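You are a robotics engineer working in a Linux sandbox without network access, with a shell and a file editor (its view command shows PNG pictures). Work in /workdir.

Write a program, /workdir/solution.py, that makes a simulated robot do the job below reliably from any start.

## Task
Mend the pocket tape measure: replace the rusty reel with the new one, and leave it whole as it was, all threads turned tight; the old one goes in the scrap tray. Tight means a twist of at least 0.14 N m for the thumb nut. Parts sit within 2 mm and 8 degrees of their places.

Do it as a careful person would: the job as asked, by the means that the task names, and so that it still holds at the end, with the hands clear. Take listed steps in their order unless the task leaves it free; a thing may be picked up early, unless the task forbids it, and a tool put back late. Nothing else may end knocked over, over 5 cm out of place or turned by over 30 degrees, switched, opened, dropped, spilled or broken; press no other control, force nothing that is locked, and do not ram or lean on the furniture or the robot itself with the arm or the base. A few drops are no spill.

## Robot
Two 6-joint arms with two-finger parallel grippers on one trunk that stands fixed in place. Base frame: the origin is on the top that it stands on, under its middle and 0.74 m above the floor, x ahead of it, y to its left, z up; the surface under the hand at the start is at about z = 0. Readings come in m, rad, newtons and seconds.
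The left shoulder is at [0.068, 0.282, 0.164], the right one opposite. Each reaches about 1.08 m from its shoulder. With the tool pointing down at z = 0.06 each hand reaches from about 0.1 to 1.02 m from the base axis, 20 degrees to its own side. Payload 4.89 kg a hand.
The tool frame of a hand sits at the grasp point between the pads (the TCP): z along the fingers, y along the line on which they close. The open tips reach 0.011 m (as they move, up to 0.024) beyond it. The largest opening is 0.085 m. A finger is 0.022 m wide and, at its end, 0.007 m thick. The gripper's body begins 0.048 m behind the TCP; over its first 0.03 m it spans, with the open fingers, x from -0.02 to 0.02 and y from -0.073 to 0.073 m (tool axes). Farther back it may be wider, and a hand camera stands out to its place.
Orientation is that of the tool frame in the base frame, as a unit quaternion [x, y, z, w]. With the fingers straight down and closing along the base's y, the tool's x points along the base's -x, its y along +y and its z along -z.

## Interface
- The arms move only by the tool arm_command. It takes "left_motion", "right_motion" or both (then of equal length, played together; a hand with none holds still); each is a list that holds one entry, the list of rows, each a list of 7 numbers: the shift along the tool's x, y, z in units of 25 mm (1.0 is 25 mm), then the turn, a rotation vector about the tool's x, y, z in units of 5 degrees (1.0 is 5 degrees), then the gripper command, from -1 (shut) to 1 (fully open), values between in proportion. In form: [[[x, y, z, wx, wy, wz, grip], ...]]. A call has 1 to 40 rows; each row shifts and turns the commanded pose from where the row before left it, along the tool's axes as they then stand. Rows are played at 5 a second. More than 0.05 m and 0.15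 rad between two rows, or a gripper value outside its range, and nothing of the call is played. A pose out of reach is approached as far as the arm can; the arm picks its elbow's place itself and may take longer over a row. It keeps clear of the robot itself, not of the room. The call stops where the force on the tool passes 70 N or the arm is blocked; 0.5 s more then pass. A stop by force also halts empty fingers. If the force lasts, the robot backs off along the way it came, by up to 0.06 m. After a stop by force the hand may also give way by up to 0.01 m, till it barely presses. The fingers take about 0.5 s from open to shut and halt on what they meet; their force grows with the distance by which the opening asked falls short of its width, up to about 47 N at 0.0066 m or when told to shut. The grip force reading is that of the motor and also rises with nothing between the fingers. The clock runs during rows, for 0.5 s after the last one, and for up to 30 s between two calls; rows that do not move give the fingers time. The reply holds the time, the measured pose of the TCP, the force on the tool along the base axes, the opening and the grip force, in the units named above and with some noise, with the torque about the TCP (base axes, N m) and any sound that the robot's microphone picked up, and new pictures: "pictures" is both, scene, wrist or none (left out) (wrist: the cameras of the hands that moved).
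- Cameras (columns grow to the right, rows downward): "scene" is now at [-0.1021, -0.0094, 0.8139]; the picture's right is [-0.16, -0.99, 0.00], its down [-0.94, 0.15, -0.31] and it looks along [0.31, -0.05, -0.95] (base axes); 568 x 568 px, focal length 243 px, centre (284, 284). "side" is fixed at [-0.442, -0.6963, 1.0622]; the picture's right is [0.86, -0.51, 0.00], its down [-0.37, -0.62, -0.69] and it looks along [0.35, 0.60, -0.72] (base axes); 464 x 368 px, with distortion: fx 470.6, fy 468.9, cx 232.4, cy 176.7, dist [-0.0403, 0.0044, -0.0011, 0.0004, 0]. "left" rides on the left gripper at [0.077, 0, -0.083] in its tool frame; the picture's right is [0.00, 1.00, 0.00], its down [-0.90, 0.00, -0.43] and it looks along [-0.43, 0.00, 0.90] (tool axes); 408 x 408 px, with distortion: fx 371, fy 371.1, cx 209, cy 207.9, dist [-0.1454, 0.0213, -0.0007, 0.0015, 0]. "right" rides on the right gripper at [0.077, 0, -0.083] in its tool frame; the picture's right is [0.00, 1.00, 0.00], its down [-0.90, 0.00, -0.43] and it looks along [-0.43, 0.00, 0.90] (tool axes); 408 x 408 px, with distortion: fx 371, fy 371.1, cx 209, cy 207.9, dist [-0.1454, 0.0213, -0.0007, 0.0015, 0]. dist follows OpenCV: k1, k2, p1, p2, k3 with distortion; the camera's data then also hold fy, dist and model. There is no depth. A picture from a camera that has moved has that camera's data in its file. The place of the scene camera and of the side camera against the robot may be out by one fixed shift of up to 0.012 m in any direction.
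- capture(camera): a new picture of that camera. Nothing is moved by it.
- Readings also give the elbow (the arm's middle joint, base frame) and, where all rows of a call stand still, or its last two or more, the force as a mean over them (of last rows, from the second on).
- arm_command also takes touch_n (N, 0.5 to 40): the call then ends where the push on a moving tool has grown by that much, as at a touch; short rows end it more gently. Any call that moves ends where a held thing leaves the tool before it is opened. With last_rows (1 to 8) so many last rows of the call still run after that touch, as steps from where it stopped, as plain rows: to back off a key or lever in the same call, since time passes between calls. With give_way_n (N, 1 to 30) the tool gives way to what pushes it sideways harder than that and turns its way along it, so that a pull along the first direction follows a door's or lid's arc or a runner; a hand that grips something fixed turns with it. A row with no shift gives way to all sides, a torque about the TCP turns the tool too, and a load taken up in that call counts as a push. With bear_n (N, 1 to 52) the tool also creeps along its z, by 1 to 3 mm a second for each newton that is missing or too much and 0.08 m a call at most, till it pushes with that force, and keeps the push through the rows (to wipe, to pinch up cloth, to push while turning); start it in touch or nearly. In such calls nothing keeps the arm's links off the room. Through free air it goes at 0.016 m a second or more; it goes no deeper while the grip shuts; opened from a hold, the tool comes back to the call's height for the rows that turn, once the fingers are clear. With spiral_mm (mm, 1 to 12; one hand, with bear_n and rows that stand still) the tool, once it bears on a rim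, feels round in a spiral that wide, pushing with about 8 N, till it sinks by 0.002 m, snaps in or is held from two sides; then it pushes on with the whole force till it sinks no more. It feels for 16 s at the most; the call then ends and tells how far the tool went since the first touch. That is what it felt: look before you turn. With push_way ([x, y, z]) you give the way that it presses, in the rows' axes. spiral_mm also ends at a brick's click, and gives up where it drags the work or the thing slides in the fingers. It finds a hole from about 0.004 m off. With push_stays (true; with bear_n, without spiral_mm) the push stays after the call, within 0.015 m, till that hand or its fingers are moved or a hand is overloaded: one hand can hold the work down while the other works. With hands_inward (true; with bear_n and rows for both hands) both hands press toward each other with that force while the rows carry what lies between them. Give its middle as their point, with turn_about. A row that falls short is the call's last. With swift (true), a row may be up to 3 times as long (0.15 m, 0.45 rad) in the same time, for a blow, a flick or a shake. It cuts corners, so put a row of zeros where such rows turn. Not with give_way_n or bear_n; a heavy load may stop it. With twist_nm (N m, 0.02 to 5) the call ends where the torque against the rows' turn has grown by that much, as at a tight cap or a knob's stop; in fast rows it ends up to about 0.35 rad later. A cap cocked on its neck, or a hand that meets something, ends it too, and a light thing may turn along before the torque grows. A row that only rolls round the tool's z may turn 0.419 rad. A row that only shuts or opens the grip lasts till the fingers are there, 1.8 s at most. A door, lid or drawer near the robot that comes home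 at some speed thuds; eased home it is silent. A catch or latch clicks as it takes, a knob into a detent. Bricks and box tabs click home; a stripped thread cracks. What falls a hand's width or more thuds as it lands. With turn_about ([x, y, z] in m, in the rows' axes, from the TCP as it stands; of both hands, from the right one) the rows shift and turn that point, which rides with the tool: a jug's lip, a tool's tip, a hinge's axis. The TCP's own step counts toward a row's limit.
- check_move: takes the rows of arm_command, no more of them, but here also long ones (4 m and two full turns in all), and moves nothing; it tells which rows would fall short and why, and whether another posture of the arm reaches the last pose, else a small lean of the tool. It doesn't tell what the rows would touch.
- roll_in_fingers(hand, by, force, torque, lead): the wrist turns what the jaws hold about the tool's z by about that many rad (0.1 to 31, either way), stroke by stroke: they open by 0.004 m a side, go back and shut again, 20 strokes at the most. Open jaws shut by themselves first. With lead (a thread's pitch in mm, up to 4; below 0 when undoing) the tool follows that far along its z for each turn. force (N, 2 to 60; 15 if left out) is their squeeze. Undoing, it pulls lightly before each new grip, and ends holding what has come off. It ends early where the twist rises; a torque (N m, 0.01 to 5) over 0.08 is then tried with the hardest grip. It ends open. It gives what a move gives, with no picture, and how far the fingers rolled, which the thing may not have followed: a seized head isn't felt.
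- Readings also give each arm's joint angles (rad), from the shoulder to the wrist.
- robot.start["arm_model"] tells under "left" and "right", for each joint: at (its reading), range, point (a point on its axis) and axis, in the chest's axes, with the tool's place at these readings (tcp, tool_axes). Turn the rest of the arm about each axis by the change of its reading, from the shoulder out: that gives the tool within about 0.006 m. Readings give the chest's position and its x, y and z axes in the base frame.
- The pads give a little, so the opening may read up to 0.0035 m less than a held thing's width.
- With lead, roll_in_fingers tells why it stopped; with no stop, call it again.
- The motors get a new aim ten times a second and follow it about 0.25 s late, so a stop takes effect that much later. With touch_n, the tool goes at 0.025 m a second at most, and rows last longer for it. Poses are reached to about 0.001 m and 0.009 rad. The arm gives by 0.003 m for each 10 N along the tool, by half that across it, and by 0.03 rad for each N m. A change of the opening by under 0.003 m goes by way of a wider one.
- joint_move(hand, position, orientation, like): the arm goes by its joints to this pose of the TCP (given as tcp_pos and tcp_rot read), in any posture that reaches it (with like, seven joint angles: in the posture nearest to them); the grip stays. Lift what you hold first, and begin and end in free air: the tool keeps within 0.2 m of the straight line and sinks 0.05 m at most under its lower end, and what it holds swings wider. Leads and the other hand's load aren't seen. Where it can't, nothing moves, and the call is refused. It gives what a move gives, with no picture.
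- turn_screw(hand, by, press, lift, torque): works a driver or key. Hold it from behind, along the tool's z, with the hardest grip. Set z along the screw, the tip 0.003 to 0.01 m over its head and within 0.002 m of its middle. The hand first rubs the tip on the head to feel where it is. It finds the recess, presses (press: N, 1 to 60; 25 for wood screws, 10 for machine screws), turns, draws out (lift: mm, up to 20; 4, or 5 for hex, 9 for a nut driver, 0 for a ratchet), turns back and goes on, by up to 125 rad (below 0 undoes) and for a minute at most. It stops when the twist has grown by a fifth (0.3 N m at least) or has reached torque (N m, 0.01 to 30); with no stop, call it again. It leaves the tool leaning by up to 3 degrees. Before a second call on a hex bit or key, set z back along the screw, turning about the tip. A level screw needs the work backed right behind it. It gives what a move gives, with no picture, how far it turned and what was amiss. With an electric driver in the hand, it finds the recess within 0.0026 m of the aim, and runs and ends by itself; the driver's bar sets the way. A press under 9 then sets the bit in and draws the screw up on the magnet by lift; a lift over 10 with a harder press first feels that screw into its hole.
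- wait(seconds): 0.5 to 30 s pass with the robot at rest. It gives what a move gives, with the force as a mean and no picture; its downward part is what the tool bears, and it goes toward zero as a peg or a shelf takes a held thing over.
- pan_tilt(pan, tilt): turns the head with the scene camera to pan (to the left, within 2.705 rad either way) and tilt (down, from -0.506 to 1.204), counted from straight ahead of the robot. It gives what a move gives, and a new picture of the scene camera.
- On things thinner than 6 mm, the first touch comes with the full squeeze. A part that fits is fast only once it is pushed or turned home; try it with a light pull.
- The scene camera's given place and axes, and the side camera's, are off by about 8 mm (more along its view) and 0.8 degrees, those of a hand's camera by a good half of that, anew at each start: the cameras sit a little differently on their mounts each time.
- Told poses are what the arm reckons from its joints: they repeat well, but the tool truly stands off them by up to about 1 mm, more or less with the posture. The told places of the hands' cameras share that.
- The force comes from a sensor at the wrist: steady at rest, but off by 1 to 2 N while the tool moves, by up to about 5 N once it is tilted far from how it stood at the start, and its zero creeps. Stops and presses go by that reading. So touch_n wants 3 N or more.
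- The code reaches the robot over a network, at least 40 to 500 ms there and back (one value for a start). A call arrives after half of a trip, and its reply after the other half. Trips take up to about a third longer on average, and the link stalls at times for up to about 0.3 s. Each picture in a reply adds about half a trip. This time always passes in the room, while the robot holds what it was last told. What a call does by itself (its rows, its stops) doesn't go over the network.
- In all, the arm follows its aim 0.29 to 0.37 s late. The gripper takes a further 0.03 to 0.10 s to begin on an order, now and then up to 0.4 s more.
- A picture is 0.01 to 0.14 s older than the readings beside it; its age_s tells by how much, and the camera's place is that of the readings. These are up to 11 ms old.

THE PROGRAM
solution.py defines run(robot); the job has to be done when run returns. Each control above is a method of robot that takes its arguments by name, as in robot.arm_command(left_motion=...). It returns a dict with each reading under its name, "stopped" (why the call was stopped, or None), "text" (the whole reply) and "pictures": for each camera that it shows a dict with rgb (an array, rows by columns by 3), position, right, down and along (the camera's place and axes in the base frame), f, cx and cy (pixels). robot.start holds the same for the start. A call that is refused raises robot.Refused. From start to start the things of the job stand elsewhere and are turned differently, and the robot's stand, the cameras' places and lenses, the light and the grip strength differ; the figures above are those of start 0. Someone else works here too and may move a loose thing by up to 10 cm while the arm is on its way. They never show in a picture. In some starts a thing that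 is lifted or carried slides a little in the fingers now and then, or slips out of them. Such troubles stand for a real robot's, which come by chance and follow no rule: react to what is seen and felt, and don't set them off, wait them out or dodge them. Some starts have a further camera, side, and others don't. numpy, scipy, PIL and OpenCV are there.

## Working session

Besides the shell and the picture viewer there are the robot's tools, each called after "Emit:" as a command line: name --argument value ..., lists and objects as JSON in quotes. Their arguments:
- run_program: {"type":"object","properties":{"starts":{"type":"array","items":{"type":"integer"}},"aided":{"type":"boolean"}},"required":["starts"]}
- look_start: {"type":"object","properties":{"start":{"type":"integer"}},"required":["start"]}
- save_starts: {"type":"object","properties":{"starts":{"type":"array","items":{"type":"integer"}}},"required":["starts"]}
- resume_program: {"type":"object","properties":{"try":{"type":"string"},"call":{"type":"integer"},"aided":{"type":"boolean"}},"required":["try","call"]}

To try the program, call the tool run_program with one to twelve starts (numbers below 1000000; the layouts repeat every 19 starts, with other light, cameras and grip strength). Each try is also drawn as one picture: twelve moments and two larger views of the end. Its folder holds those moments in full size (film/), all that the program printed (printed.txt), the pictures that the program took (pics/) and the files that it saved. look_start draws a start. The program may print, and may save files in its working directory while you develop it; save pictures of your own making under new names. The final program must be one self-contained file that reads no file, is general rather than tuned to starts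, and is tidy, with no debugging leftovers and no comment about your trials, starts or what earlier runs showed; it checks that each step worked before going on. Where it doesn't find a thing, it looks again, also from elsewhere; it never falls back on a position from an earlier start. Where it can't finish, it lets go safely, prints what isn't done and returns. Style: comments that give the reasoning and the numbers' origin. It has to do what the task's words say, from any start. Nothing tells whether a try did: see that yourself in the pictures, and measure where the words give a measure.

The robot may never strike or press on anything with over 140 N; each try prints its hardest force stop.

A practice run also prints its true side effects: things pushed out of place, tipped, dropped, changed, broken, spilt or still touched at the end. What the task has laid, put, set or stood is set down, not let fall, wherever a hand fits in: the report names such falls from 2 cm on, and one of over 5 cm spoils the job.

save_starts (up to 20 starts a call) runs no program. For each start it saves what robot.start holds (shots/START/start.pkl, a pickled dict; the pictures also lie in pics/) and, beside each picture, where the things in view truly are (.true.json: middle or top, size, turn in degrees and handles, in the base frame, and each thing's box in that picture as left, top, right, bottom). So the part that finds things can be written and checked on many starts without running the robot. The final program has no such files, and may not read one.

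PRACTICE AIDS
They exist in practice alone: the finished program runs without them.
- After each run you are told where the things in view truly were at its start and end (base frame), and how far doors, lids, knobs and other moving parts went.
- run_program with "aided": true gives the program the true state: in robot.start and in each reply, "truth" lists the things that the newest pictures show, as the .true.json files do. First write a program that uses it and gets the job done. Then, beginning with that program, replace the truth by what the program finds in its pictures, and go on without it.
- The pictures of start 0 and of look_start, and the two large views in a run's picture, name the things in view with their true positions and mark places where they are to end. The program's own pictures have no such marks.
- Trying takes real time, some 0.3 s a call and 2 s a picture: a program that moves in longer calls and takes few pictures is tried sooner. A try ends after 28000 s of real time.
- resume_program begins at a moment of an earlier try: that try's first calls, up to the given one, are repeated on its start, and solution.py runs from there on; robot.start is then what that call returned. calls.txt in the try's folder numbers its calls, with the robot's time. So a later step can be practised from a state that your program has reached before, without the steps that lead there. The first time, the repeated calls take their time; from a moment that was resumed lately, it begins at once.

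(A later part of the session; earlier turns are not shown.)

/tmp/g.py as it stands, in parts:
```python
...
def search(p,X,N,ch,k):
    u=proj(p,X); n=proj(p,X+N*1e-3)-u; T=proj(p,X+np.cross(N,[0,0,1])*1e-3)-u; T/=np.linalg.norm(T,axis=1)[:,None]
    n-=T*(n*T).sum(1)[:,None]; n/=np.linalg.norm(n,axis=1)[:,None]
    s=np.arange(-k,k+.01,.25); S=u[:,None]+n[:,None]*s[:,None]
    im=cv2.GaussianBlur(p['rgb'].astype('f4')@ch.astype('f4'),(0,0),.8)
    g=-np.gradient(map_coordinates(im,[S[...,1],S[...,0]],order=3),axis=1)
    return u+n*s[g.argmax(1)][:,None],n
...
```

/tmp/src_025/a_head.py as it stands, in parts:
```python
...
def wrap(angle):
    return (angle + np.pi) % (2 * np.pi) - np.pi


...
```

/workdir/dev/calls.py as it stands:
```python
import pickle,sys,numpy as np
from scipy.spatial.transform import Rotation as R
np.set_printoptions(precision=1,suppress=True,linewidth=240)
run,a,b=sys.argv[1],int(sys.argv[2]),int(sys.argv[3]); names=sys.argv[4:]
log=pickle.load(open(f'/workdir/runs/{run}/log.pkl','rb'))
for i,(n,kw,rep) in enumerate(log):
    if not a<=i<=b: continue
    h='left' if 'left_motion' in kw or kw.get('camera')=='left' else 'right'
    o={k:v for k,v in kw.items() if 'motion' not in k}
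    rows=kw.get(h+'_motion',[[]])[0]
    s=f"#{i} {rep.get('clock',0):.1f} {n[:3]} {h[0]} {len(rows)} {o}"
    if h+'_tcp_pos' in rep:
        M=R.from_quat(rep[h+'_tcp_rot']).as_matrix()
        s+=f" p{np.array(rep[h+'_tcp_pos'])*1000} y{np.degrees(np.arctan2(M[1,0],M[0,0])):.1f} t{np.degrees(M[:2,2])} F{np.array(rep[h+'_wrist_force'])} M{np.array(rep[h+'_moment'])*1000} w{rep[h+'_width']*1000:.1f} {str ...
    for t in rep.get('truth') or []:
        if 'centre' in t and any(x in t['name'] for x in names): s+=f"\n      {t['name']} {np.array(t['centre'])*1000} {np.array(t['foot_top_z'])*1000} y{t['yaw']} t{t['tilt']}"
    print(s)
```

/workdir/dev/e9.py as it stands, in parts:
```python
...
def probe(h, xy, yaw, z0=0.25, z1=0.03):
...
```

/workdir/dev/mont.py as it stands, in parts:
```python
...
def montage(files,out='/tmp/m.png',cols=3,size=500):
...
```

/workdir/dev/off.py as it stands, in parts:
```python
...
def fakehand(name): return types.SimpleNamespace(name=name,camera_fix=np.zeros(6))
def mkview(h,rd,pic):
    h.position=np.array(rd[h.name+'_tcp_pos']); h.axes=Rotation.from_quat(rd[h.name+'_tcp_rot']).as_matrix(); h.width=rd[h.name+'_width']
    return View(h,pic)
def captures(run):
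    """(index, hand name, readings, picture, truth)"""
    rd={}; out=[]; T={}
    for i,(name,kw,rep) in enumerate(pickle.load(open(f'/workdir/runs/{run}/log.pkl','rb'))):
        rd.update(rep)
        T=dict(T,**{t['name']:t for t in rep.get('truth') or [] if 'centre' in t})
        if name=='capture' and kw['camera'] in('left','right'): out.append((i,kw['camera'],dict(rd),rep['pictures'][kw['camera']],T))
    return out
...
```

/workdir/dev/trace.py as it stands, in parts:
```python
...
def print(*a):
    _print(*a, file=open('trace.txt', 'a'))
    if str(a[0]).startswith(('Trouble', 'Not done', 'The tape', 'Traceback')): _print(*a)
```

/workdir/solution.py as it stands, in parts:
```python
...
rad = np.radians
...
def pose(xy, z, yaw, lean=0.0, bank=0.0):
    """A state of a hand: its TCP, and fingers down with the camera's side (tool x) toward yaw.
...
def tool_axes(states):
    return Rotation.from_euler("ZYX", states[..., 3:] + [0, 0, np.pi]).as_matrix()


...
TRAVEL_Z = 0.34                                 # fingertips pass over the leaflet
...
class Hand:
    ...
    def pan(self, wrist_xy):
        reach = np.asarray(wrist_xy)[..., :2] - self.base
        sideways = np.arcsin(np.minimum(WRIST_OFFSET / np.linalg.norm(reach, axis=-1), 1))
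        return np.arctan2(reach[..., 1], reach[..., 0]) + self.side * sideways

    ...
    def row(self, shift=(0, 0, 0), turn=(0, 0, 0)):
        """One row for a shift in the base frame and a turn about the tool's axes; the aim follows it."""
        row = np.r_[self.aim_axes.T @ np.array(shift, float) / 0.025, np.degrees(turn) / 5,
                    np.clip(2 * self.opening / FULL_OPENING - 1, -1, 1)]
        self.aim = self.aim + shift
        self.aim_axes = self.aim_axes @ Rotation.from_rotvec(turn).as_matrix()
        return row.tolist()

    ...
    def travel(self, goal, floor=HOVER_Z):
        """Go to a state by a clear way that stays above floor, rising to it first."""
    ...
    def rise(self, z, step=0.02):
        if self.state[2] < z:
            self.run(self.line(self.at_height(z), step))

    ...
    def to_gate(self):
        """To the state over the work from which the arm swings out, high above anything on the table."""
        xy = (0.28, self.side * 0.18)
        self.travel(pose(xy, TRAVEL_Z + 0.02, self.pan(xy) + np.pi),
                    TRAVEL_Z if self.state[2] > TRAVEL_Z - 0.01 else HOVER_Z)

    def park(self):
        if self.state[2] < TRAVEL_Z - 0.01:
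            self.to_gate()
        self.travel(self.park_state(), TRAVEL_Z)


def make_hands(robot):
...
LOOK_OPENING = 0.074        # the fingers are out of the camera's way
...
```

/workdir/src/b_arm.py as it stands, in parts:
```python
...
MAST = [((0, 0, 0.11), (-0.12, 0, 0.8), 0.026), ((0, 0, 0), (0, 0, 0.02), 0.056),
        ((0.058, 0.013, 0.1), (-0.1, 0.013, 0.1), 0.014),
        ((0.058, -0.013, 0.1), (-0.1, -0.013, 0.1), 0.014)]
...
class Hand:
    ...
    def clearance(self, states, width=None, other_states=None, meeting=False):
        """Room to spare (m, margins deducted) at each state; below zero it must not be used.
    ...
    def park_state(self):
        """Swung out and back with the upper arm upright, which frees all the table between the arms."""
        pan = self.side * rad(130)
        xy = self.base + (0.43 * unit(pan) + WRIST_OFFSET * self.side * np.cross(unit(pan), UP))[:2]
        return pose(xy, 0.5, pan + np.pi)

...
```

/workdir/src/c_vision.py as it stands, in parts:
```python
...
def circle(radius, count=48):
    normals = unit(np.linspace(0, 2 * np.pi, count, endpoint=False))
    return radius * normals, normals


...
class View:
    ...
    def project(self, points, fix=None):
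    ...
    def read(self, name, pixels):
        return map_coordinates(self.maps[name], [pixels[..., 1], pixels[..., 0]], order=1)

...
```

```bash
cd /workdir && cat > /tmp/body.py <<'E'
import pickle,glob,re,types
exec(open('/workdir/dev/off.py').read())
for run in sorted(glob.glob('/workdir/runs/0[12]*_*')):
    try: log=pickle.load(open(run+'/log.pkl','rb'))
    except Exception as e: continue
    last=None
    for i,(n,kw,rep) in enumerate(log):
        t=rep.get('text','')
        m=re.search(r'(left|right) hand out of reach[^\n]*',t)
        if m and n=='arm_command':
            h=m.group(1); p=np.round(np.array(rep[h+'_tcp_pos'])*1000)
            if last is not None and np.linalg.norm(p-last)<10: continue
            last=p
            M=Rotation.from_quat(rep[h+'_tcp_rot']).as_matrix()
            print(run[-13:],i,h,p,'y%.0f'%np.degrees(np.arctan2(M[1,0],M[0,0])),m.group(0)[55:190])
E
python3 /tmp/body.py; ls dev; ls runs | head -50
```

```text
s/010_start11 11 right [179. 345. 122.] y-55 an: row 2 (row 2: the arm would meet the other arm; short by 0.009 m and 0.07 rad)
s/010_start16 9 right [  38. -287.  469.] y-133 an: row 17 (row 17: the arm can't take that pose from this posture; short by 0.005 m and 0.035 rad)
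s/010_start16 11 right [  67. -286.  474.] y-150 an: row 2 (row 2: the arm can't take that pose from this posture; short by 0.012 m and 0.087 rad)
ns/010_start3 17 right [108. -92.  92.] y62 an: row 39 (row 39: joint 6 at its end (1 is at the shoulder); short by 0.002 m and 0.105 rad)
ns/010_start7 17 right [  53. -286.  492.] y51 an: row 36 (row 36: the arm can't take that pose from this posture; short by 0.005 m and 0.052 rad)
ns/010_start7 20 right [  15. -273.  511.] y-9 an: row 8 (row 8: joint 6 at its end (1 is at the shoulder); short by 0.007 m and 0.14 rad)
ns/010_start7 21 right [  20. -291.  511.] y47 an: row 9 (row 9: the arm can't take that pose from this posture; short by 0.032 m and 0.0 rad)
s/011_start11 55 left [-132.  820.  499.] y-47 n: row 1 (row 1: the arm would meet the other arm; short by 0.016 m and 0.035 rad)
ns/013_start4 258 left [289. 272. 421.] y-8 n: row 7 (row 7: joint 6 at its end (1 is at the shoulder); short by 0.002 m and 0.07 rad)
s/018_start13 13 right [ 160. -758.  501.] y-91 an: row 20 (row 20: joint 6 at its end (1 is at the shoulder); short by 0.007 m and 0.105 rad)
s/018_start17 13 right [ 162. -758.  501.] y-91 an: row 20 (row 20: joint 6 at its end (1 is at the shoulder); short by 0.007 m and 0.105 rad)
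ns/018_start5 13 right [ 163. -758.  503.] y-91 an: row 20 (row 20: joint 6 at its end (1 is at the shoulder); short by 0.007 m and 0.105 rad)
ns/018_start7 13 right [ 159. -758.  501.] y-91 an: row 20 (row 20: joint 6 at its end (1 is at the shoulder); short by 0.006 m and 0.105 rad)
ns/018_start8 124 right [ 92. 272.  50.] y-136 an: row 8 (row 8: the arm would meet the robot's body; short by 0.004 m and 0.0 rad)
ns/019_start8 13 right [ 287. -316.  455.] y-3 an: row 8 (row 8: joint 6 at its end (1 is at the shoulder); short by 0.006 m and 0.105 rad)
ns/019_start8 48 right [251. -52. 155.] y-180 an: row 11 (row 11: the arm would meet the robot's body; short by 0.005 m and 0.0 rad)
ns/019_start8 349 right [251. -20.  50.] y180 an: row 2 (row 2: the arm would meet the robot's body; short by 0.01 m and 0.0 rad)
ns/019_start8 408 right [254. -23. 118.] y180 an: row 1 (row 1: the arm would meet the robot's body; short by 0.011 m and 0.0 rad)
ns/019_start8 511 right [253. -21.  51.] y180 an: row 4 (row 4: the arm would meet the robot's body; short by 0.016 m and 0.0 rad)
ns/020_start8 13 right [ 286. -316.  454.] y-4 an: row 8 (row 8: joint 6 at its end (1 is at the shoulder); short by 0.006 m and 0.105 rad)
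ns/020_start8 48 right [252. -24. 124.] y180 an: row 5 (row 5: the arm would meet the robot's body; short by 0.012 m and 0.0 rad)
ns/020_start8 260 right [250. -16.  72.] y180 an: row 2 (row 2: the arm would meet the robot's body; short by 0.017 m and 0.0 rad)
ns/020_start8 323 right [257. -21. 105.] y-180 an: row 1 (row 1: the arm would meet the robot's body; short by 0.013 m and 0.0 rad)
ns/021_start8 13 right [ 160. -759.  499.] y-92 an: row 20 (row 20: joint 6 at its end (1 is at the shoulder); short by 0.006 m and 0.105 rad)
ns/023_start1 30 left [112. 113. 399.] y-50 n: row 23 (row 23: joint 6 at its end (1 is at the shoulder); short by 0.006 m and 0.14 rad)
ns/023_start1 58 left [250. 614. 542.] y71 n: row 13 (row 13: joint 6 at its end (1 is at the shoulder); short by 0.004 m and 0.052 rad)
s/023_start11 30 left [ 22. 112. 414.] y-67 n: row 30 (row 30: joint 6 at its end (1 is at the shoulder); short by 0.002 m and 0.087 rad)
s/023_start16 63 left [259. 698. 414.] y82 n: row 30 (row 30: joint 6 at its end (1 is at the shoulder); short by 0.003 m and 0.052 rad)
s/023_start16 114 left [ 58. 855. 415.] y103 n: row 23 (row 23: joint 6 at its end (1 is at the shoulder); short by 0.005 m and 0.122 rad)
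ns/023_start2 38 left [256. 192. 386.] y-18 n: row 5 (row 5: joint 6 at its end (1 is at the shoulder); short by 0.002 m and 0.087 rad)
ns/023_start5 13 right [ 267. -538.  354.] y-59 an: row 16 (row 16: joint 6 at its end (1 is at the shoulder); short by 0.006 m and 0.122 rad)
ns/023_start5 101 left [ 36. 747. 462.] y114 n: row 4 (row 4: joint 6 at its end (1 is at the shoulder); short by 0.003 m and 0.07 rad)
ns/023_start7 13 right [ 268. -537.  354.] y-59 an: row 16 (row 16: joint 6 at its end (1 is at the shoulder); short by 0.006 m and 0.122 rad)
ns/023_start7 110 right [ 285. -402.  402.] y-28 an: row 16 (row 16: joint 6 at its end (1 is at the shoulder); short by 0.006 m and 0.14 rad)
ns/024_start1 30 left [114. 113. 400.] y-50 n: row 23 (row 23: joint 6 at its end (1 is at the shoulder); short by 0.006 m and 0.14 rad)
ns/024_start1 225 left [241. 618. 542.] y74 n: row 14 (row 14: joint 6 at its end (1 is at the shoulder); short by 0.011 m and 0.14 rad)
s/024_start11 238 left [ 74. 765. 460.] y106 n: row 3 (row 3: joint 6 at its end (1 is at the shoulder); short by 0.003 m and 0.07 rad)
s/024_start14 38 left [  1. 101. 412.] y-72 n: row 39 (row 39: joint 6 at its end (1 is at the shoulder); short by 0.003 m and 0.122 rad)
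ns/024_start2 38 left [257. 193. 386.] y-18 n: row 5 (row 5: joint 6 at its end (1 is at the shoulder); short by 0.002 m and 0.087 rad)
s/025_start26 13 right [ 268. -538.  356.] y-59 an: row 16 (row 16: joint 6 at its end (1 is at the shoulder); short by 0.006 m and 0.122 rad)
s/025_start26 190 left [299. 412. 338.] y28 n: row 12 (row 12: joint 6 at its end (1 is at the shoulder); short by 0.003 m and 0.105 rad)
s/025_start26 241 right [ 268. -537.  352.] y-59 an: row 16 (row 16: joint 6 at its end (1 is at the shoulder); short by 0.006 m and 0.122 rad)
s/025_start26 274 left [298. 412. 340.] y28 n: row 12 (row 12: joint 6 at its end (1 is at the shoulder); short by 0.003 m and 0.105 rad)
s/025_start26 316 right [ 267. -537.  354.] y-59 an: row 16 (row 16: joint 6 at its end (1 is at the shoulder); short by 0.006 m and 0.122 rad)
s/025_start26 349 left [298. 411. 341.] y27 n: row 12 (row 12: joint 6 at its end (1 is at the shoulder); short by 0.004 m and 0.122 rad)
s/025_start26 390 right [ 267. -538.  354.] y-60 an: row 16 (row 16: joint 6 at its end (1 is at the shoulder); short by 0.006 m and 0.122 rad)
s/025_start32 13 right [ 267. -538.  352.] y-60 an: row 16 (row 16: joint 6 at its end (1 is at the shoulder); short by 0.006 m and 0.122 rad)
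s/025_start33 452 left [298. 411. 338.] y28 n: row 12 (row 12: joint 6 at its end (1 is at the shoulder); short by 0.003 m and 0.105 rad)
s/025_start34 429 right [ 306. -708.  474.] y-66 an: row 17 (row 17: joint 6 at its end (1 is at the shoulder); short by 0.015 m and 0.122 rad)
s/025_start36 13 right [ 266. -538.  353.] y-60 an: row 16 (row 16: joint 6 at its end (1 is at the shoulder); short by 0.007 m and 0.14 rad)
s/026_start19 79 left [265. 662. 423.] y80 n: row 31 (row 31: joint 6 at its end (1 is at the shoulder); short by 0.016 m and 0.14 rad)
s/026_start19 295 left [300. 410. 339.] y27 n: row 12 (row 12: joint 6 at its end (1 is at the shoulder); short by 0.004 m and 0.122 rad)
s/026_start19 319 right [ 29. 176. 210.] y75 an: row 2 (row 2: joint 6 at its end (1 is at the shoulder); short by 0.002 m and 0.052 rad)
s/026_start19 340 right [ 267. -538.  353.] y-60 an: row 16 (row 16: joint 6 at its end (1 is at the shoulder); short by 0.006 m and 0.122 rad)
s/026_start19 383 left [300. 411. 340.] y28 n: row 12 (row 12: joint 6 at its end (1 is at the shoulder); short by 0.003 m and 0.105 rad)
s/026_start19 407 right [ 29. 176. 210.] y75 an: row 2 (row 2: joint 6 at its end (1 is at the shoulder); short by 0.002 m and 0.052 rad)
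s/026_start19 418 right [-152.   -0.  207.] y-140 an: row 1 (row 1: the arm would meet the robot's body; short by 0.022 m and 0.087 rad)
s/026_start22 240 left [298. 561. 465.] y55 n: row 15 (row 15: joint 6 at its end (1 is at the shoulder); short by 0.005 m and 0.105 rad)
s/026_start26 13 right [ 267. -538.  352.] y-60 an: row 16 (row 16: joint 6 at its end (1 is at the shoulder); short by 0.006 m and 0.122 rad)
s/026_start26 462 right [-196.  -19.  209.] y-83 an: row 1 (row 1: the arm would meet the robot's body; short by 0.018 m and 0.017 rad)
s/026_start26 496 left [-169.    6.  150.] y117 n: row 1 (row 1: the arm would meet the robot's body; short by 0.009 m and 0.0 rad)
s/026_start26 504 left [-116.   39.  127.] y118 n: row 2 (row 2: the arm would meet the robot's body; short by 0.013 m and 0.0 rad)
s/026_start30 96 left [ 60. 763. 460.] y109 n: row 5 (row 5: joint 6 at its end (1 is at the shoulder); short by 0.006 m and 0.122 rad)
s/026_start30 732 right [ 636. -384.  136.] y-5 an: row 6 (row 6: joint 6 at its end (1 is at the shoulder); short by 0.001 m and 0.122 rad)
s/026_start30 904 right [631. -66. 220.] y25 an: row 1 (row 1: joint 6 at its end (1 is at the shoulder); short by 0.001 m and 0.07 rad)
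s/026_start32 13 right [ 266. -537.  352.] y-59 an: row 16 (row 16: joint 6 at its end (1 is at the shoulder); short by 0.006 m and 0.122 rad)
s/026_start32 112 right [ 279. -298.  369.] y1 an: row 37 (row 37: joint 6 at its end (1 is at the shoulder); short by 0.007 m and 0.122 rad)
s/026_start33 478 left [ -9.  94. 408.] y-74 n: row 38 (row 38: joint 6 at its end (1 is at the shoulder); short by 0.001 m and 0.07 rad)
s/026_start34 174 right [ 266. -538.  353.] y-60 an: row 16 (row 16: joint 6 at its end (1 is at the shoulder); short by 0.006 m and 0.122 rad)
s/026_start34 233 left [301. 410. 339.] y27 n: row 12 (row 12: joint 6 at its end (1 is at the shoulder); short by 0.004 m and 0.122 rad)
s/026_start34 292 right [ 267. -537.  352.] y-60 an: row 16 (row 16: joint 6 at its end (1 is at the shoulder); short by 0.006 m and 0.122 rad)
s/026_start34 352 left [299. 411. 339.] y27 n: row 12 (row 12: joint 6 at its end (1 is at the shoulder); short by 0.003 m and 0.122 rad)
s/026_start34 411 right [ 266. -538.  352.] y-60 an: row 16 (row 16: joint 6 at its end (1 is at the shoulder); short by 0.007 m and 0.14 rad)
s/026_start34 470 left [298. 412. 339.] y28 n: row 12 (row 12: joint 6 at its end (1 is at the shoulder); short by 0.003 m and 0.105 rad)
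s/026_start34 529 right [ 266. -537.  352.] y-60 an: row 16 (row 16: joint 6 at its end (1 is at the shoulder); short by 0.006 m and 0.122 rad)
s/026_start35 43 right [123.  20.  75.] y60 an: row 4 (row 4: joint 6 at its end (1 is at the shoulder); short by 0.0 m and 0.07 rad)
s/026_start36 13 right [ 268. -537.  354.] y-59 an: row 16 (row 16: joint 6 at its end (1 is at the shoulder); short by 0.006 m and 0.122 rad)
calls.py
cam0.py
e1.py
e10.py
e2.py
e3.py
e4.py
e5.py
e6.py
e7.py
e8.py
e9.py
edit.py
exp_drop.py
exp_pin.py
exp_pin2.py
exp_top.py
exp_twist.py
feas.py
feas2.py
kin0.py
kin1.py
layouts.pkl
layouts.py
lib0.py
mont.py
moves.py
off.py
proxy.py
replay.py
src_before_twohand
trace.py
002_start1
003_start4
004_start4
005_start4
005_start9
006_start4
006_start9
007_start9
008_start9
009_start9
010_start0
010_start11
010_start16
010_start3
010_start7
010_start8
011_start11
012_start9
013_start4
013_start9
014_start0
014_start11
014_start4
014_start9
015_start4
016_start11
017_start9
018_start1
018_start10
018_start13
018_start16
018_start17
018_start18
018_start2
018_start3
018_start5
018_start6
018_start7
018_start8
019_start8
020_start8
021_start8
022_start11
022_start15
022_start6
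022_start8
023_start0
023_start1
023_start11
023_start16
```

```bash
cd /workdir && grep -l check_move dev/*.py; python3 - <<'E'
import pickle,glob
for run in sorted(glob.glob('/workdir/runs/0[01]*_*')):
    try: log=pickle.load(open(run+'/log.pkl','rb'))
    except Exception as e: continue
    c=[(kw,rep) for n,kw,rep in log if n=='check_move']
    if c:
        print(run,len(c)); 
        for kw,rep in c[:3]+c[-2:]: print('  ',list(rep.keys()),rep['text'][:400])
L=pickle.load(open('/workdir/dev/layouts.pkl','rb'))
print(type(L))
for k,v in (L.items() if isinstance(L,dict) else enumerate(L)):
    print(k, {n[:14]:[round(x*1000) for x in t['centre'][:2]] for n,t in v.items() if 'centre' in t and n in('tape measure case','new reel','scrap tray','refill tray','pocket tape measure leaflet')} if isinstance(v,dict) else v)
E
```

```text
dev/e1.py
dev/e7.py
dev/e9.pyTraceback (most recent call last):
  File "<stdin>", line 5, in <module>
ValueError: not enough values to unpack (expected 3, got 2)
```

```bash
cd /workdir && cat dev/e9.py | head -60; python3 - <<'E'
import pickle,glob
L=pickle.load(open('/workdir/dev/layouts.pkl','rb'))
print(type(L))
for k,v in (L.items() if isinstance(L,dict) else enumerate(L)):
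    print(k, {n[:14]:[round(x*1000) for x in t['centre'][:2]] for n,t in v.items() if 'centre' in t and n in('tape measure case','new reel','scrap tray','refill tray','pocket tape measure leaflet')} if isinstance(v,dict) else v)
E
grep -h -i -A3 "short\|check" runs/011_start11/printed.txt | head -20
```

```text
import re
def probe(h, xy, yaw, z0=0.25, z1=0.03):
    keep = h.aim, h.aim_axes
    rows = h.line([*h.state[:2], z0, h.state[3]], 1)
    y0 = h.state[3]; n = 6
    for k in range(n): rows.append(h.row((np.r_[xy, z0] - h.aim) / (n - k), (0, 0, -(yaw - y0) / n)))
    first = len(rows)
    rows += h.line([*xy, z1, yaw], 0.0101)
    h.aim, h.aim_axes = keep
    t = h.robot.check_move(**{h.name + '_motion': [rows]})['text']
    m = re.search(r'row (\d+)', t)
    if not m: return 'ok'
    return str(round((z0 - (int(m.group(1)) - first) * 0.01) * 1000)) + ('o' if 'other' in t.split(';')[0] else 'b')
def run(robot):
    left, right = make_hands(robot)
    right.rise(0.25)
    xy = np.array([0.179, 0.346])
    def table(tag):
        print(tag, [(y, probe(right, xy, rad(y))) for y in range(238, 420, 15)])
    table('open 85')
    right.fingers(0.055); table('open 55')
    for d in (0.02, 0.04):
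        xy = np.array([0.179, 0.346]) + d * np.array([0.85, -0.53]); table(f'+{d}')
    xy = np.array([0.179, 0.346])
    pan = rad(165); st = np.r_[left.base + (0.43 * unit(pan) + WRIST_OFFSET * np.cross(unit(pan), UP))[:2], 0.5, pan + np.pi]
    left.run(left.line(st) + left.still()); print(left.reading('joint angles')); table('pan165')
<class 'dict'>
0 {}
1 {}
2 {}
3 {}
4 {}
5 {}
6 {}
7 {}
8 {}
9 {}
10 {}
11 {}
12 {}
13 {}
14 {}
15 {}
16 {}
17 {}
18 {}
```

```bash
cd /workdir && python3 - <<'E'
import pickle,glob,numpy as np
L=pickle.load(open('/workdir/dev/layouts.pkl','rb'))
for k,v in L.items():
    print(k, {n[:10]:(np.round(np.array(t,float).ravel()[:2]*1000).astype(int).tolist() if not isinstance(t,dict) else t) for n,t in v.items()})
E
cat > dev/exp_body.py <<'E'

import re, pickle
def run(robot):
    left, right = make_hands(robot)
    for h in (left, right): h.rise(TRAVEL_Z + .02, .045)
    left.park(); h = right; h.opening = LOOK_OPENING
    h.to_gate()
    h.travel(pose((-0.1, -0.2), TRAVEL_Z, h.pan((-0.1, -0.2)) + np.pi))
    out = []
    for z in (0.05, 0.11, 0.21, 0.34):
        for x in (-0.24, -0.18, -0.12, -0.06, 0.0, 0.06, 0.1):
            for dyaw in (0, 90, -90):
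                keep = h.aim, h.aim_axes
                y0 = -0.2 if x < -0.05 else -0.17
                yaw = h.pan((x, -0.05)) + np.pi + rad(dyaw)
                a = pose((x, y0), z, yaw)
                rows = []
                for st in np.linspace(h.state, a, 9)[1:]:
                    turn = Rotation.from_matrix(h.aim_axes.T @ tool_axes(st)).as_rotvec()
                    rows.append(h.row(st[:3] - h.aim, turn))
                first = len(rows)
                rows += [h.row((0, 0.01, 0)) for _ in range(31)]
                h.aim, h.aim_axes = keep
                t = robot.check_move(right_motion=[rows])['text']
                out.append((a, first, t))
                if len(out) < 4: print(t)
    pickle.dump(out, open('probe.pkl', 'wb'))
E
cat src/*.py dev/exp_body.py > solution.py
```

```text
0 {'tape measu': [111, 11], 'new reel': [40, 202], 'thumb nut': [112, 12], 'scrap tray': [-6, -217], 'pocket tap': [298, -26], 'rusty reel': [105, 8], 'refill tra': [49, 166]}
1 {'tape measu': [130, 106], 'new reel': [253, 226], 'thumb nut': [131, 107], 'scrap tray': [156, -105], 'pocket tap': [414, 60], 'blue tray': [213, 883], 'rusty reel': [123, 105], 'refill tra': [80, 278]}
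2 {'tape measu': [167, -80], 'new reel': [64, 273], 'thumb nut': [167, -78], 'scrap tray': [30, -173], 'pocket tap': [383, 49], 'rusty reel': [164, -86], 'refill tra': [22, 245]}
3 {'tape measu': [125, -30], 'new reel': [24, -107], 'thumb nut': [124, -31], 'scrap tray': [28, 182], 'refill tra': [54, -269], 'rusty reel': [131, -28], 'pocket tap': [-188, -26]}
4 {'tape measu': [199, 24], 'new reel': [234, 156], 'thumb nut': [198, 26], 'scrap tray': [68, -188], 'pocket tap': [411, 66], 'rusty reel': [197, 17], 'refill tra': [96, 255]}
5 {'tape measu': [136, 26], 'new reel': [206, 122], 'thumb nut': [136, 27], 'scrap tray': [108, -170], 'pocket tap': [406, 2], 'rusty reel': [135, 19], 'refill tra': [136, 263]}
6 {'tape measu': [240, 34], 'new reel': [225, 133], 'thumb nut': [239, 35], 'rusty reel': [239, 27], 'scrap tray': [91, -149], 'pocket tap': [427, 79], 'refill tra': [83, 194]}
7 {'tape measu': [50, 126], 'new reel': [172, 68], 'thumb nut': [50, 127], 'scrap tray': [114, -127], 'pocket tap': [372, 120], 'refill tra': [45, 284], 'rusty reel': [48, 119]}
8 {'tape measu': [251, 77], 'new reel': [88, 265], 'thumb nut': [251, 78], 'scrap tray': [132, 10], 'pocket tap': [426, -53], 'blue tray': [213, 833], 'rusty reel': [248, 70], 'refill tra': [116, 244]}
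9 {'tape measu': [185, -8], 'new reel': [235, 107], 'thumb nut': [186, -7], 'scrap tray': [177, -176], 'pocket tap': [436, 1], 'rusty reel': [179, -11], 'refill tra': [161, 254]}
10 {'tape measu': [146, 25], 'new reel': [246, -16], 'thumb nut': [146, 26], 'scrap tray': [78, -170], 'pocket tap': [419, 63], 'rusty reel': [140, 21], 'refill tra': [167, 235]}
11 {'tape measu': [244, 129], 'new reel': [179, 346], 'thumb nut': [245, 129], 'rusty reel': [238, 126], 'scrap tray': [80, -194], 'pocket tap': [428, -89], 'refill tra': [72, 192]}
12 {'tape measu': [140, 42], 'new reel': [253, 23], 'thumb nut': [141, 43], 'rusty reel': [137, 36], 'scrap tray': [129, -146], 'pocket tap': [419, 152]}
13 {'tape measu': [7, 107], 'new reel': [171, 177], 'thumb nut': [6, 108], 'scrap tray': [44, -139], 'pocket tap': [367, 89], 'refill tra': [40, 250], 'rusty reel': [10, 101]}
14 {'tape measu': [224, 129], 'new reel': [234, -15], 'thumb nut': [225, 130], 'scrap tray': [142, -169], 'pocket tap': [421, 34]}
15 {'tape measu': [228, 94], 'new reel': [110, 208], 'thumb nut': [229, 95], 'scrap tray': [126, -172], 'pocket tap': [403, 45], 'rusty reel': [222, 90], 'refill tra': [118, 238]}
16 {'tape measu': [109, -23], 'new reel': [42, 148], 'thumb nut': [108, -22], 'scrap tray': [56, -229], 'pocket tap': [331, 39], 'rusty reel': [112, -29], 'refill tra': [11, 144]}
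17 {'tape measu': [118, -12], 'new reel': [97, 128], 'thumb nut': [119, -11], 'scrap tray': [64, -200], 'pocket tap': [425, 93], 'rusty reel': [113, -17], 'refill tra': [139, 133]}
18 {'tape measu': [104, 69], 'new reel': [192, 42], 'thumb nut': [104, 70], 'scrap tray': [167, -123], 'pocket tap': [429, 9], 'rusty reel': [99, 63], 'refill tra': [70, 237]}
```

Emit:
run_program --starts '[1]' --aided true

```text
start 1: the program ran to its end; ended at 39 s after 89 calls; force stops 0; side effects: none; picture: runs/027_start1/film.png
truly, at the start (base frame, m): tape measure case middle [0.13, 0.106, 0.017], turned -145.0 degrees; new reel middle [0.253, 0.226, 0.009], turned 102.0 degrees; tape measure cover middle [0.13, 0.106, 0.018], turned -145.0 degrees; thumb nut middle [0.131, 0.107, 0.031], turned -145.0 degrees; scrap tray top [0.156, -0.105, 0.004], turned -104.0 degrees; pocket tape measure leaflet middle [0.414, 0.06, 0.133], turned -94.0 degrees; scrap tray middle [0.156, -0.105, 0.013], turned -104.0 degrees; blue tray middle [0.213, 0.883, 0.015], turned -90.0 degrees
truly, at the end (base frame, m): tape measure case middle [0.13, 0.106, 0.017], turned -145.0 degrees; new reel middle [0.253, 0.226, 0.009], turned 102.0 degrees; tape measure cover middle [0.13, 0.106, 0.018], turned -145.0 degrees; thumb nut middle [0.131, 0.107, 0.031], turned -145.0 degrees; scrap tray top [0.156, -0.105, 0.004], turned -104.0 degrees; scrap tray middle [0.156, -0.105, 0.013], turned -104.0 degrees
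right hand would fall short: row 26, 27, 28, 29, 30, 31, 32, 33, 34, 35, 36, 37, 38, 39 (row 26: the arm would meet the robot's body; short by 0.007 m and 0.0 rad; no clear posture reaches the last pose from here; it does with the tool turned by [0.209, -0.489, 0.0] rad about the base axes)
right hand would fall short: row 26, 27, 28, 29, 30, 31, 32, 33, 34, 35, 36, 37, 38, 39 (row 26: the arm would meet the robot's body; short by 0.007 m and 0.0 rad; no clear posture reaches the last pose from here; it does with the tool turned by [0.489, -0.192, 0.0] rad about the base axes)
right hand would fall short: row 26, 27, 28, 29, 30, 31, 32, 33, 34, 35, 36, 37, 38, 39 (row 26: the arm would meet the robot's body; short by 0.007 m and 0.0 rad; no clear posture reaches the last pose from here; it does with the tool turned by [0.489, -0.192, 0.0] rad about the base axes)
```

```bash
cd /workdir && cat > /tmp/pb.py <<'E'
import pickle,re,types
exec(open('/workdir/dev/off.py').read())
out=pickle.load(open('/workdir/runs/027_start1/probe.pkl','rb'))
st=pickle.load(open('/workdir/runs/026_start19/log.pkl','rb'))[0][2]
robot=types.SimpleNamespace(start=st)
left,right=make_hands(robot); h=right
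for a,first,t in out:
    m=re.search(r'\(row (\d+): ([^;]*); short by ([\d.]+)',t)
    ys=a[1]+0.001*np.arange(311); S=np.array([np.r_[a[0],y,a[2:]] for y in ys])
    c=h.clearance(S,LOOK_OPENING,left.park_state()); mine=ys[(c<0).argmax()] if (c<0).any() else np.nan
    if m:
        y=a[1]+0.01*(int(m.group(1))-first)-float(m.group(3)); 
        s='%s y%.0f myclear %.0f'%(m.group(2)[-14:],y*1000,1000*h.clearance(np.r_[a[0],y,a[2:]],LOOK_OPENING,left.park_state())[0]) if int(m.group(1))>first else 'early '+m.group(2)[-14:]
    else: s='ok'
    print('x%.0f z%.0f yaw%.0f'%(a[0]*1000,a[2]*1000,np.degrees(wrap(a[3]))),'mine %.0f'%(mine*1000),s)
E
python3 /tmp/pb.py
```

```text
Traceback (most recent call last):
  File "/tmp/pb.py", line 10, in <module>
    c=h.clearance(S,LOOK_OPENING,left.park_state()); mine=ys[(c<0).argmax()] if (c<0).any() else np.nan
                    ^^^^^^^^^^^^
NameError: name 'LOOK_OPENING' is not defined. Did you mean: 'FULL_OPENING'?
```

```bash
cd /workdir && sed -i 's/LOOK_OPENING/0.074/g' /tmp/pb.py && python3 /tmp/pb.py | paste - - - | column -t -s$'\t'
```

```text
bash: column: command not found
```

```bash
cd /workdir && python3 /tmp/pb.py | paste - - - | sed 's/e robot.s body/B/g'
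```

```text
x-240 z50 yaw-67 mine -18 B y-27 myclear 6	x-240 z50 yaw23 mine -18 B y-27 myclear 6	x-240 z50 yaw-157 mine -18 B y-27 myclear 6
x-180 z50 yaw-75 mine -3 B y-19 myclear 1	x-180 z50 yaw15 mine -3 B y-19 myclear 10	x-180 z50 yaw-165 mine -3 B y-19 myclear 14
x-120 z50 yaw-83 mine -51 B y30 myclear -11	x-120 z50 yaw7 mine -81 B y-40 myclear -9	x-120 z50 yaw-173 mine -81 B y28 myclear -15
x-60 z50 yaw-92 mine -61 B y-60 myclear -2	x-60 z50 yaw-2 mine -93 B y-70 myclear -19	x-60 z50 yaw178 mine -93 B y-70 myclear -19
x0 z50 yaw-102 mine -65 B y-76 myclear 11	x0 z50 yaw-12 mine -106 B y-106 myclear -1	x0 z50 yaw168 mine -106 B y-105 myclear -2
x60 z50 yaw-111 mine -77 B y-77 myclear -1	x60 z50 yaw-21 mine -84 B y-25 myclear -21	x60 z50 yaw159 mine -84 B y-64 myclear -12
x100 z50 yaw-117 mine -67 B y-35 myclear -22	x100 z50 yaw-27 mine -3 ok	x100 z50 yaw153 mine -72 ok
x-240 z110 yaw-67 mine -24 B y-36 myclear 9	x-240 z110 yaw23 mine -24 B y-36 myclear 9	x-240 z110 yaw-157 mine -24 B y-36 myclear 9
x-180 z110 yaw-75 mine 1 B y-16 myclear 13	x-180 z110 yaw15 mine 1 B y-16 myclear 14	x-180 z110 yaw-165 mine 1 B y-16 myclear 14
x-120 z110 yaw-83 mine -45 B y-30 myclear -15	x-120 z110 yaw7 mine -64 B y-44 myclear -8	x-120 z110 yaw-173 mine -64 B y-30 myclear -2
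x-60 z110 yaw-92 mine -65 B y-70 myclear 4	x-60 z110 yaw-2 mine -81 B y-60 myclear -22	x-60 z110 yaw178 mine -81 B y-60 myclear -22
x0 z110 yaw-102 mine -62 B y-65 myclear 2	x0 z110 yaw-12 mine -89 B y-85 myclear -4	x0 z110 yaw168 mine -89 B y-85 myclear -4
x60 z110 yaw-111 mine -57 B y-50 myclear -6	x60 z110 yaw-21 mine -72 ok	x60 z110 yaw159 mine -77 B y-66 myclear -12
x100 z110 yaw-117 mine -58 ok	x100 z110 yaw-27 mine 10 ok	x100 z110 yaw153 mine -58 ok
x-240 z210 yaw-67 mine -29 B y-44 myclear 13	x-240 z210 yaw23 mine -29 B y-44 myclear 13	x-240 z210 yaw-157 mine -29 B y-44 myclear 13
x-180 z210 yaw-75 mine 5 B y-6 myclear 9	x-180 z210 yaw15 mine 5 B y-6 myclear 9	x-180 z210 yaw-165 mine 5 B y-6 myclear 9
x-120 z210 yaw-83 mine -34 B y-50 myclear 9	x-120 z210 yaw7 mine -57 B y-50 myclear -8	x-120 z210 yaw-173 mine -34 B y-50 myclear 9
x-60 z210 yaw-92 mine -67 B y-74 myclear 6	x-60 z210 yaw-2 mine -85 B y-89 myclear 3	x-60 z210 yaw178 mine -85 B y-89 myclear 3
x0 z210 yaw-102 mine -59 B y-45 myclear -15	x0 z210 yaw-12 mine -76 B y-47 myclear -14	x0 z210 yaw168 mine -76 B y-42 myclear -15
x60 z210 yaw-111 mine -37 ok	x60 z210 yaw-21 mine nan ok	x60 z210 yaw159 mine -74 B y-35 myclear -30
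x100 z210 yaw-117 mine nan ok	x100 z210 yaw-27 mine nan ok	x100 z210 yaw153 mine nan ok
x-240 z340 yaw-67 mine -27 B y-39 myclear 10	x-240 z340 yaw23 mine -27 B y-40 myclear 11	x-240 z340 yaw-157 mine -27 B y-39 myclear 10
x-180 z340 yaw-75 mine 12 B y-17 myclear 25	x-180 z340 yaw15 mine -41 B y-56 myclear 8	x-180 z340 yaw-165 mine 12 B y-17 myclear 25
x-120 z340 yaw-83 mine -56 B y-59 myclear 2	x-120 z340 yaw7 mine -56 B y-59 myclear 2	x-120 z340 yaw-173 mine -56 B y-59 myclear 2
x-60 z340 yaw-92 mine -65 B y-75 myclear 9	x-60 z340 yaw-2 mine -95 B y-90 myclear -5	x-60 z340 yaw178 mine -95 B y-90 myclear -5
x0 z340 yaw-102 mine -57 B y-47 myclear -10	x0 z340 yaw-12 mine -29 ok	x0 z340 yaw168 mine -61 B y-51 myclear -10
x60 z340 yaw-111 mine nan ok	x60 z340 yaw-21 mine nan ok	x60 z340 yaw159 mine -56 ok
x100 z340 yaw-117 mine nan ok	x100 z340 yaw-27 mine nan ok	x100 z340 yaw153 mine nan ok
```

```bash
cd /workdir && cat > /tmp/pb2.py <<'E'
exec(open('/tmp/pb.py').read().split('for a,first')[0])
B=[];OK=[]
for a,first,t in out:
    m=re.search(r'\(row (\d+): ([^;]*); short by ([\d.]+)',t)
    if m: B.append(np.r_[a[0],a[1]+0.01*(int(m.group(1))-first)-float(m.group(3)),a[2:]])
    else: OK+= [np.r_[a[0],y,a[2:]] for y in np.arange(-.1,.1,.02)]
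B=np.array(B);OK=np.array(OK)
def cl(p,S):
    h.fixtures=MAST+[((p[0],0,p[1]),(p[2],0,.8),p[3]),((0,0,0),(0,0,p[4]),p[5])]
    return h.clearance(S,.074,left.park_state())
from scipy.optimize import minimize
def cost(p):
    c=cl(p,B)*1000; return (np.maximum(c,0)**2*30+np.minimum(c,0)**2).sum()+(np.minimum(cl(p,OK)*1000,0)**2).sum()*.3
r=minimize(cost,[-.04,.3,-.13,.04,.05,.06],method='Nelder-Mead',options=dict(maxfev=1500,xatol=1e-4)); print(r.x*1000,r.fun)
print(np.round(cl(r.x,B)*1000).reshape(-1))
for p in ([-.03,.22,-.135,.038,.03,.064],[-.035,.25,-.14,.04,.03,.064]):
    print(p,np.round(cl(p,B)*1000))
E
python3 /tmp/pb2.py
```

```text
[ -29.6  293.3 -145.7   38.5   63.1   47.6] 14015.657256007291
[ -5.  -5.  -5.   1.   1.   1. -18.  -9. -16. -13. -19. -19.   1.  -1.  -2.  -1. -21. -12. -22.  -4.  -4.  -4.   2.   2.   2. -15.  -8.  -2.  -9. -22. -22.  -6.  -4.  -4.  -6. -12.  -0.  -0.  -0.  -2.  -2.  -2.  -9.
 -20.  -9.  -6.  -7.  -7. -27. -25. -27. -44.   1.   2.   1.   1.  -9.   1. -17. -17. -17.  -3. -18. -18. -22. -23.]
[-0.03, 0.22, -0.135, 0.038, 0.03, 0.064] [-10. -10. -10.   1.   5.   5. -18.  -9. -16. -18. -19. -19.   3. -11. -12. -11. -21. -12. -22.  -5.  -5.  -5.   6.   6.   6. -15. -22. -10. -10. -22. -22.  -6.  -4.  -4.  -6. -18.   1.   1.   1.  -0.  -3.  -0. -12.
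 -19. -12.  -5. -15. -15. -24. -14. -29. -31.   1.   2.   1.   3. -13.   3. -16. -16. -16.  -2. -17. -17. -19. -24.]
[-0.035, 0.25, -0.14, 0.04, 0.03, 0.064] [-12. -12. -12.   1.   3.   3. -20.  -9. -18. -20. -19. -19.   3. -11. -12. -11. -21. -12. -22.  -8.  -8.  -8.   4.   4.   4. -15.  -8. -12. -12. -22. -22.  -6.  -4.  -4.  -6. -12.  -1.  -1.  -1.  -2.  -5.  -2. -15.
 -21. -15.  -7. -17. -17. -26. -14. -31. -33.   0.   1.   0.  -2. -16.  -2. -19. -19. -19.  -4. -19. -19. -21. -26.]
```

```bash
cd /workdir && cat > /tmp/pb3.py <<'E'
exec(open('/tmp/pb2.py').read().split('from scipy.optimize')[0])
for p in ([-.045,.28,-.15,.045,.0,.0],[-.047,.28,-.155,.048,.0,.0]):
    c=np.round(cl(p,B)*1000); print(p,c,c.max(), B[c.argmax()]*1000, np.round(cl(p,OK).min()*1000))
E
python3 /tmp/pb3.py; python3 dev/calls.py 026_start22 430 450 nut | cut -c1-200
```

```text
[-0.045, 0.28, -0.15, 0.045, 0.0, 0.0] [-19. -19. -19.  -0.  -0.  -0. -24.  -9. -22. -26. -19. -19.   2.  -1.  -2.  -1. -21. -12. -22. -13. -13. -13.  -0.  -0.  -0. -22. -14. -22. -17. -27. -27.  -6.  -4.  -4.  -6. -12.  -5.  -5.  -5.  -5. -15.  -5. -24.
 -25. -24. -11. -23. -23. -31. -15. -36. -34.  -1.  -1.  -1. -14. -25. -14. -26. -26. -26.  -7. -23. -23. -23. -32.] 2.0 [   0.   -76.    50.  4507.6    0.     0. ] -21.0
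[-0.047, 0.28, -0.155, 0.048, 0.0, 0.0] [-22. -22. -22.  -3.  -3.  -3. -27. -12. -25. -29. -19. -19.   0.  -1.  -2.  -1. -21. -12. -22. -16. -16. -16.  -3.  -3.  -3. -27. -19. -27. -20. -30. -30.  -8.  -4.  -4.  -6. -12.  -8.  -8.  -8.  -6. -20.  -6. -28.
 -28. -28. -14. -27. -27. -34. -16. -39. -35.  -3.  -2.  -3. -21. -30. -21. -30. -30. -30. -10. -25. -25. -25. -36.] 0.0 [   0.   -76.    50.  4507.6    0.     0. ] -21.0
#430 988.0 arm l 3 {} p[193.8 -59.7  74.6] y-34.3 t[-0.   0.4] F[-0.7  0.3 -0.3] M[ -50. -110.    0.] w74.9 None
      thumb nut [125. -40.   6.] [ 0. 11.] y84.0 t180
#431 0.0 cap l 0 {'camera': 'left'}
      thumb nut [125. -40.   6.] [ 0. 11.] y84.0 t180
#432 990.7 arm l 3 {} p[124.5 -39.8  75.1] y-31.0 t[0.2 0.2] F[-0.1  0.3 -0.1] M[-20. -10.  10.] w74.9 None
      thumb nut [125. -40.   6.] [ 0. 11.] y84.0 t180
#433 0.0 cap l 0 {'camera': 'left'}
      thumb nut [125. -40.   6.] [ 0. 11.] y84.0 t180
#434 993.1 arm l 2 {} p[125.5 -40.6  74.4] y-29.9 t[-0.1 -0.3] F[-0.3  0.5 -0.6] M[-60. -50. -20.] w34.8 None
      thumb nut [125. -40.   6.] [ 0. 11.] y84.0 t180
#435 997.0 arm l 13 {'touch_n': 5} p[125.8 -40.4  29.4] y-29.9 t[0.1 0.2] F[-0.1 -0.2 -0.4] M[ 40. -20.   0.] w34.8 None
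      thumb nut [125. -40.   6.] [ 0. 11.] y84.0 t180
#436 998.5 arm l 1 {} p[125.8 -40.4  29.3] y-29.9 t[0.1 0.2] F[-0.2  0.  -0.6] M[ 10. -30.   0.] w18.4 None
      thumb nut [125. -40.   6.] [ 0. 11.] y83.0 t180
#437 0.0 cap l 0 {'camera': 'left'}
      thumb nut [125. -40.   6.] [ 0. 11.] y83.0 t180
#438 1001.8 arm l 7 {} p[125.6 -40.2  70. ] y-29.9 t[0.1 0.2] F[-0.4  0.  -1.1] M[ 10. -70. -20.] w18.4 None
      thumb nut [125. -40.  46.] [41. 52.] y83.0 t180
#439 1003.4 arm l 3 {} p[151.  -36.2  69.7] y-29.9 t[0.4 0. ] F[-0.9  0.  -0.8] M[ -10. -130.  -10.] w18.4 None
      thumb nut [150. -36.  46.] [41. 52.] y83.0 t180
#440 0.0 cap l 0 {'camera': 'left'}
      thumb nut [150. -35.  46.] [41. 52.] y83.0 t180
#441 1006.1 arm l 4 {} p[194.3 -60.1  69.9] y-29.9 t[0.4 0. ] F[-0.5  0.4 -0.7] M[-60. -60. -10.] w18.4 None
      thumb nut [194. -60.  46.] [41. 52.] y83.0 t180
#442 1007.8 arm l 3 {} p[194.2 -61.1  65.6] y-29.9 t[-0.2  0.2] F[-0.7  0.  -0.3] M[  10. -100.    0.] w18.4 None
      thumb nut [193. -61.  42.] [36. 48.] y83.0 t180
#443 1010.8 arm l 9 {'touch_n': 3.0} p[194.3 -61.6  57. ] y-29.9 t[-0.2  0.2] F[-0.5  0.1 -0.3] M[-10. -70.  10.] w18.4 None
      thumb nut [193. -61.  33.] [28. 39.] y83.0 t180
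#444 1012.5 arm l 3 {} p[194.3 -61.1  69.5] y-29.9 t[-0.2  0.2] F[-0.2  0.1 -0.8] M[-10. -20. -20.] w18.4 None
      thumb nut [193. -61.  46.] [40. 51.] y83.0 t180
#445 1014.8 arm l 6 {} p[170.9  58.6  69.6] y-29.9 t[-0.2  0.2] F[-0.2 -0.4 -0.7] M[ 70. -40. -10.] w18.4 None
      thumb nut [170.  59.  46.] [40. 52.] y83.0 t180
#446 0.0 cap l 0 {'camera': 'left'}
      thumb nut [170.  59.  46.] [40. 52.] y83.0 t180
#447 1017.3 arm l 3 {} p[214.4  34.3  69.5] y-29.9 t[-0.2  0.2] F[-0.5  0.  -0.2] M[ 10. -80. -10.] w18.4 None
      thumb nut [214.  35.  46.] [40. 52.] y83.0 t180
#448 1020.1 arm l 8 {'touch_n': 5.0} p[214.8  34.   35.9] y-29.9 t[-0.2  0.2] F[-0.2  0.2 -0.3] M[-20. -30.  10.] w18.4 None
      thumb nut [214.  35.  12.] [ 7. 18.] y83.0 t180
#449 1022.7 arm l 11 {'touch_n': 3.0} p[214.6  33.8  29.1] y-29.9 t[-0.2  0.2] F[ 0.  -0.2 -0.3] M[ 10. -20.   0.] w18.4 stopped in row 8 (left hand): the force on the too
      thumb nut [214.  35.   6.] [ 0. 11.] y83.0 t180
#450 1024.2 arm l 1 {} p[214.6  33.9  29.1] y-29.9 t[-0.2  0.2] F[-0.2 -0.1 -0.3] M[ 20. -20.  10.] w34.4 None
```

```bash
cd /workdir && cat dev/mont.py && cat > /tmp/v26.py <<'E'
exec(open('/workdir/dev/off.py').read())
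ims=[]
for run,a,b in (('026_start26',380,396),('026_start30',545,561)):
  for i,hn,rd,pic,T in captures(run):
    if a<i<=b:
        v=mkview(fakehand(hn),rd,pic); im=pic['rgb'][...,::-1].copy()
        c=v.project(np.array(T['thumb nut']['centre'])); cv2.circle(im,tuple(c.astype(int).tolist()),35,(0,0,255),1); ims.append(im)
montage(ims,cols=4,size=400)
E
python3 /tmp/v26.py
```

```text
import sys,cv2,numpy as np,glob,os
def montage(files,out='/tmp/m.png',cols=3,size=500):
    ims=[]
    for f in files:
        im=cv2.imread(f) if isinstance(f,str) else f
        s=size/max(im.shape[:2]); im=cv2.resize(im,None,fx=s,fy=s,interpolation=cv2.INTER_CUBIC)
        c=np.zeros((size,size,3),np.uint8); c[:im.shape[0],:im.shape[1]]=im[:size,:size]
        if isinstance(f,str): cv2.putText(c,os.path.basename(f),(3,14),0,.5,(0,255,255),1)
        ims.append(c)
    while len(ims)%cols: ims.append(ims[0]*0)
    cv2.imwrite(out,np.vstack([np.hstack(ims[i:i+cols]) for i in range(0,len(ims),cols)]))
if __name__=='__main__':
    montage(sys.argv[3:],cols=int(sys.argv[1]),size=int(sys.argv[2]))
```

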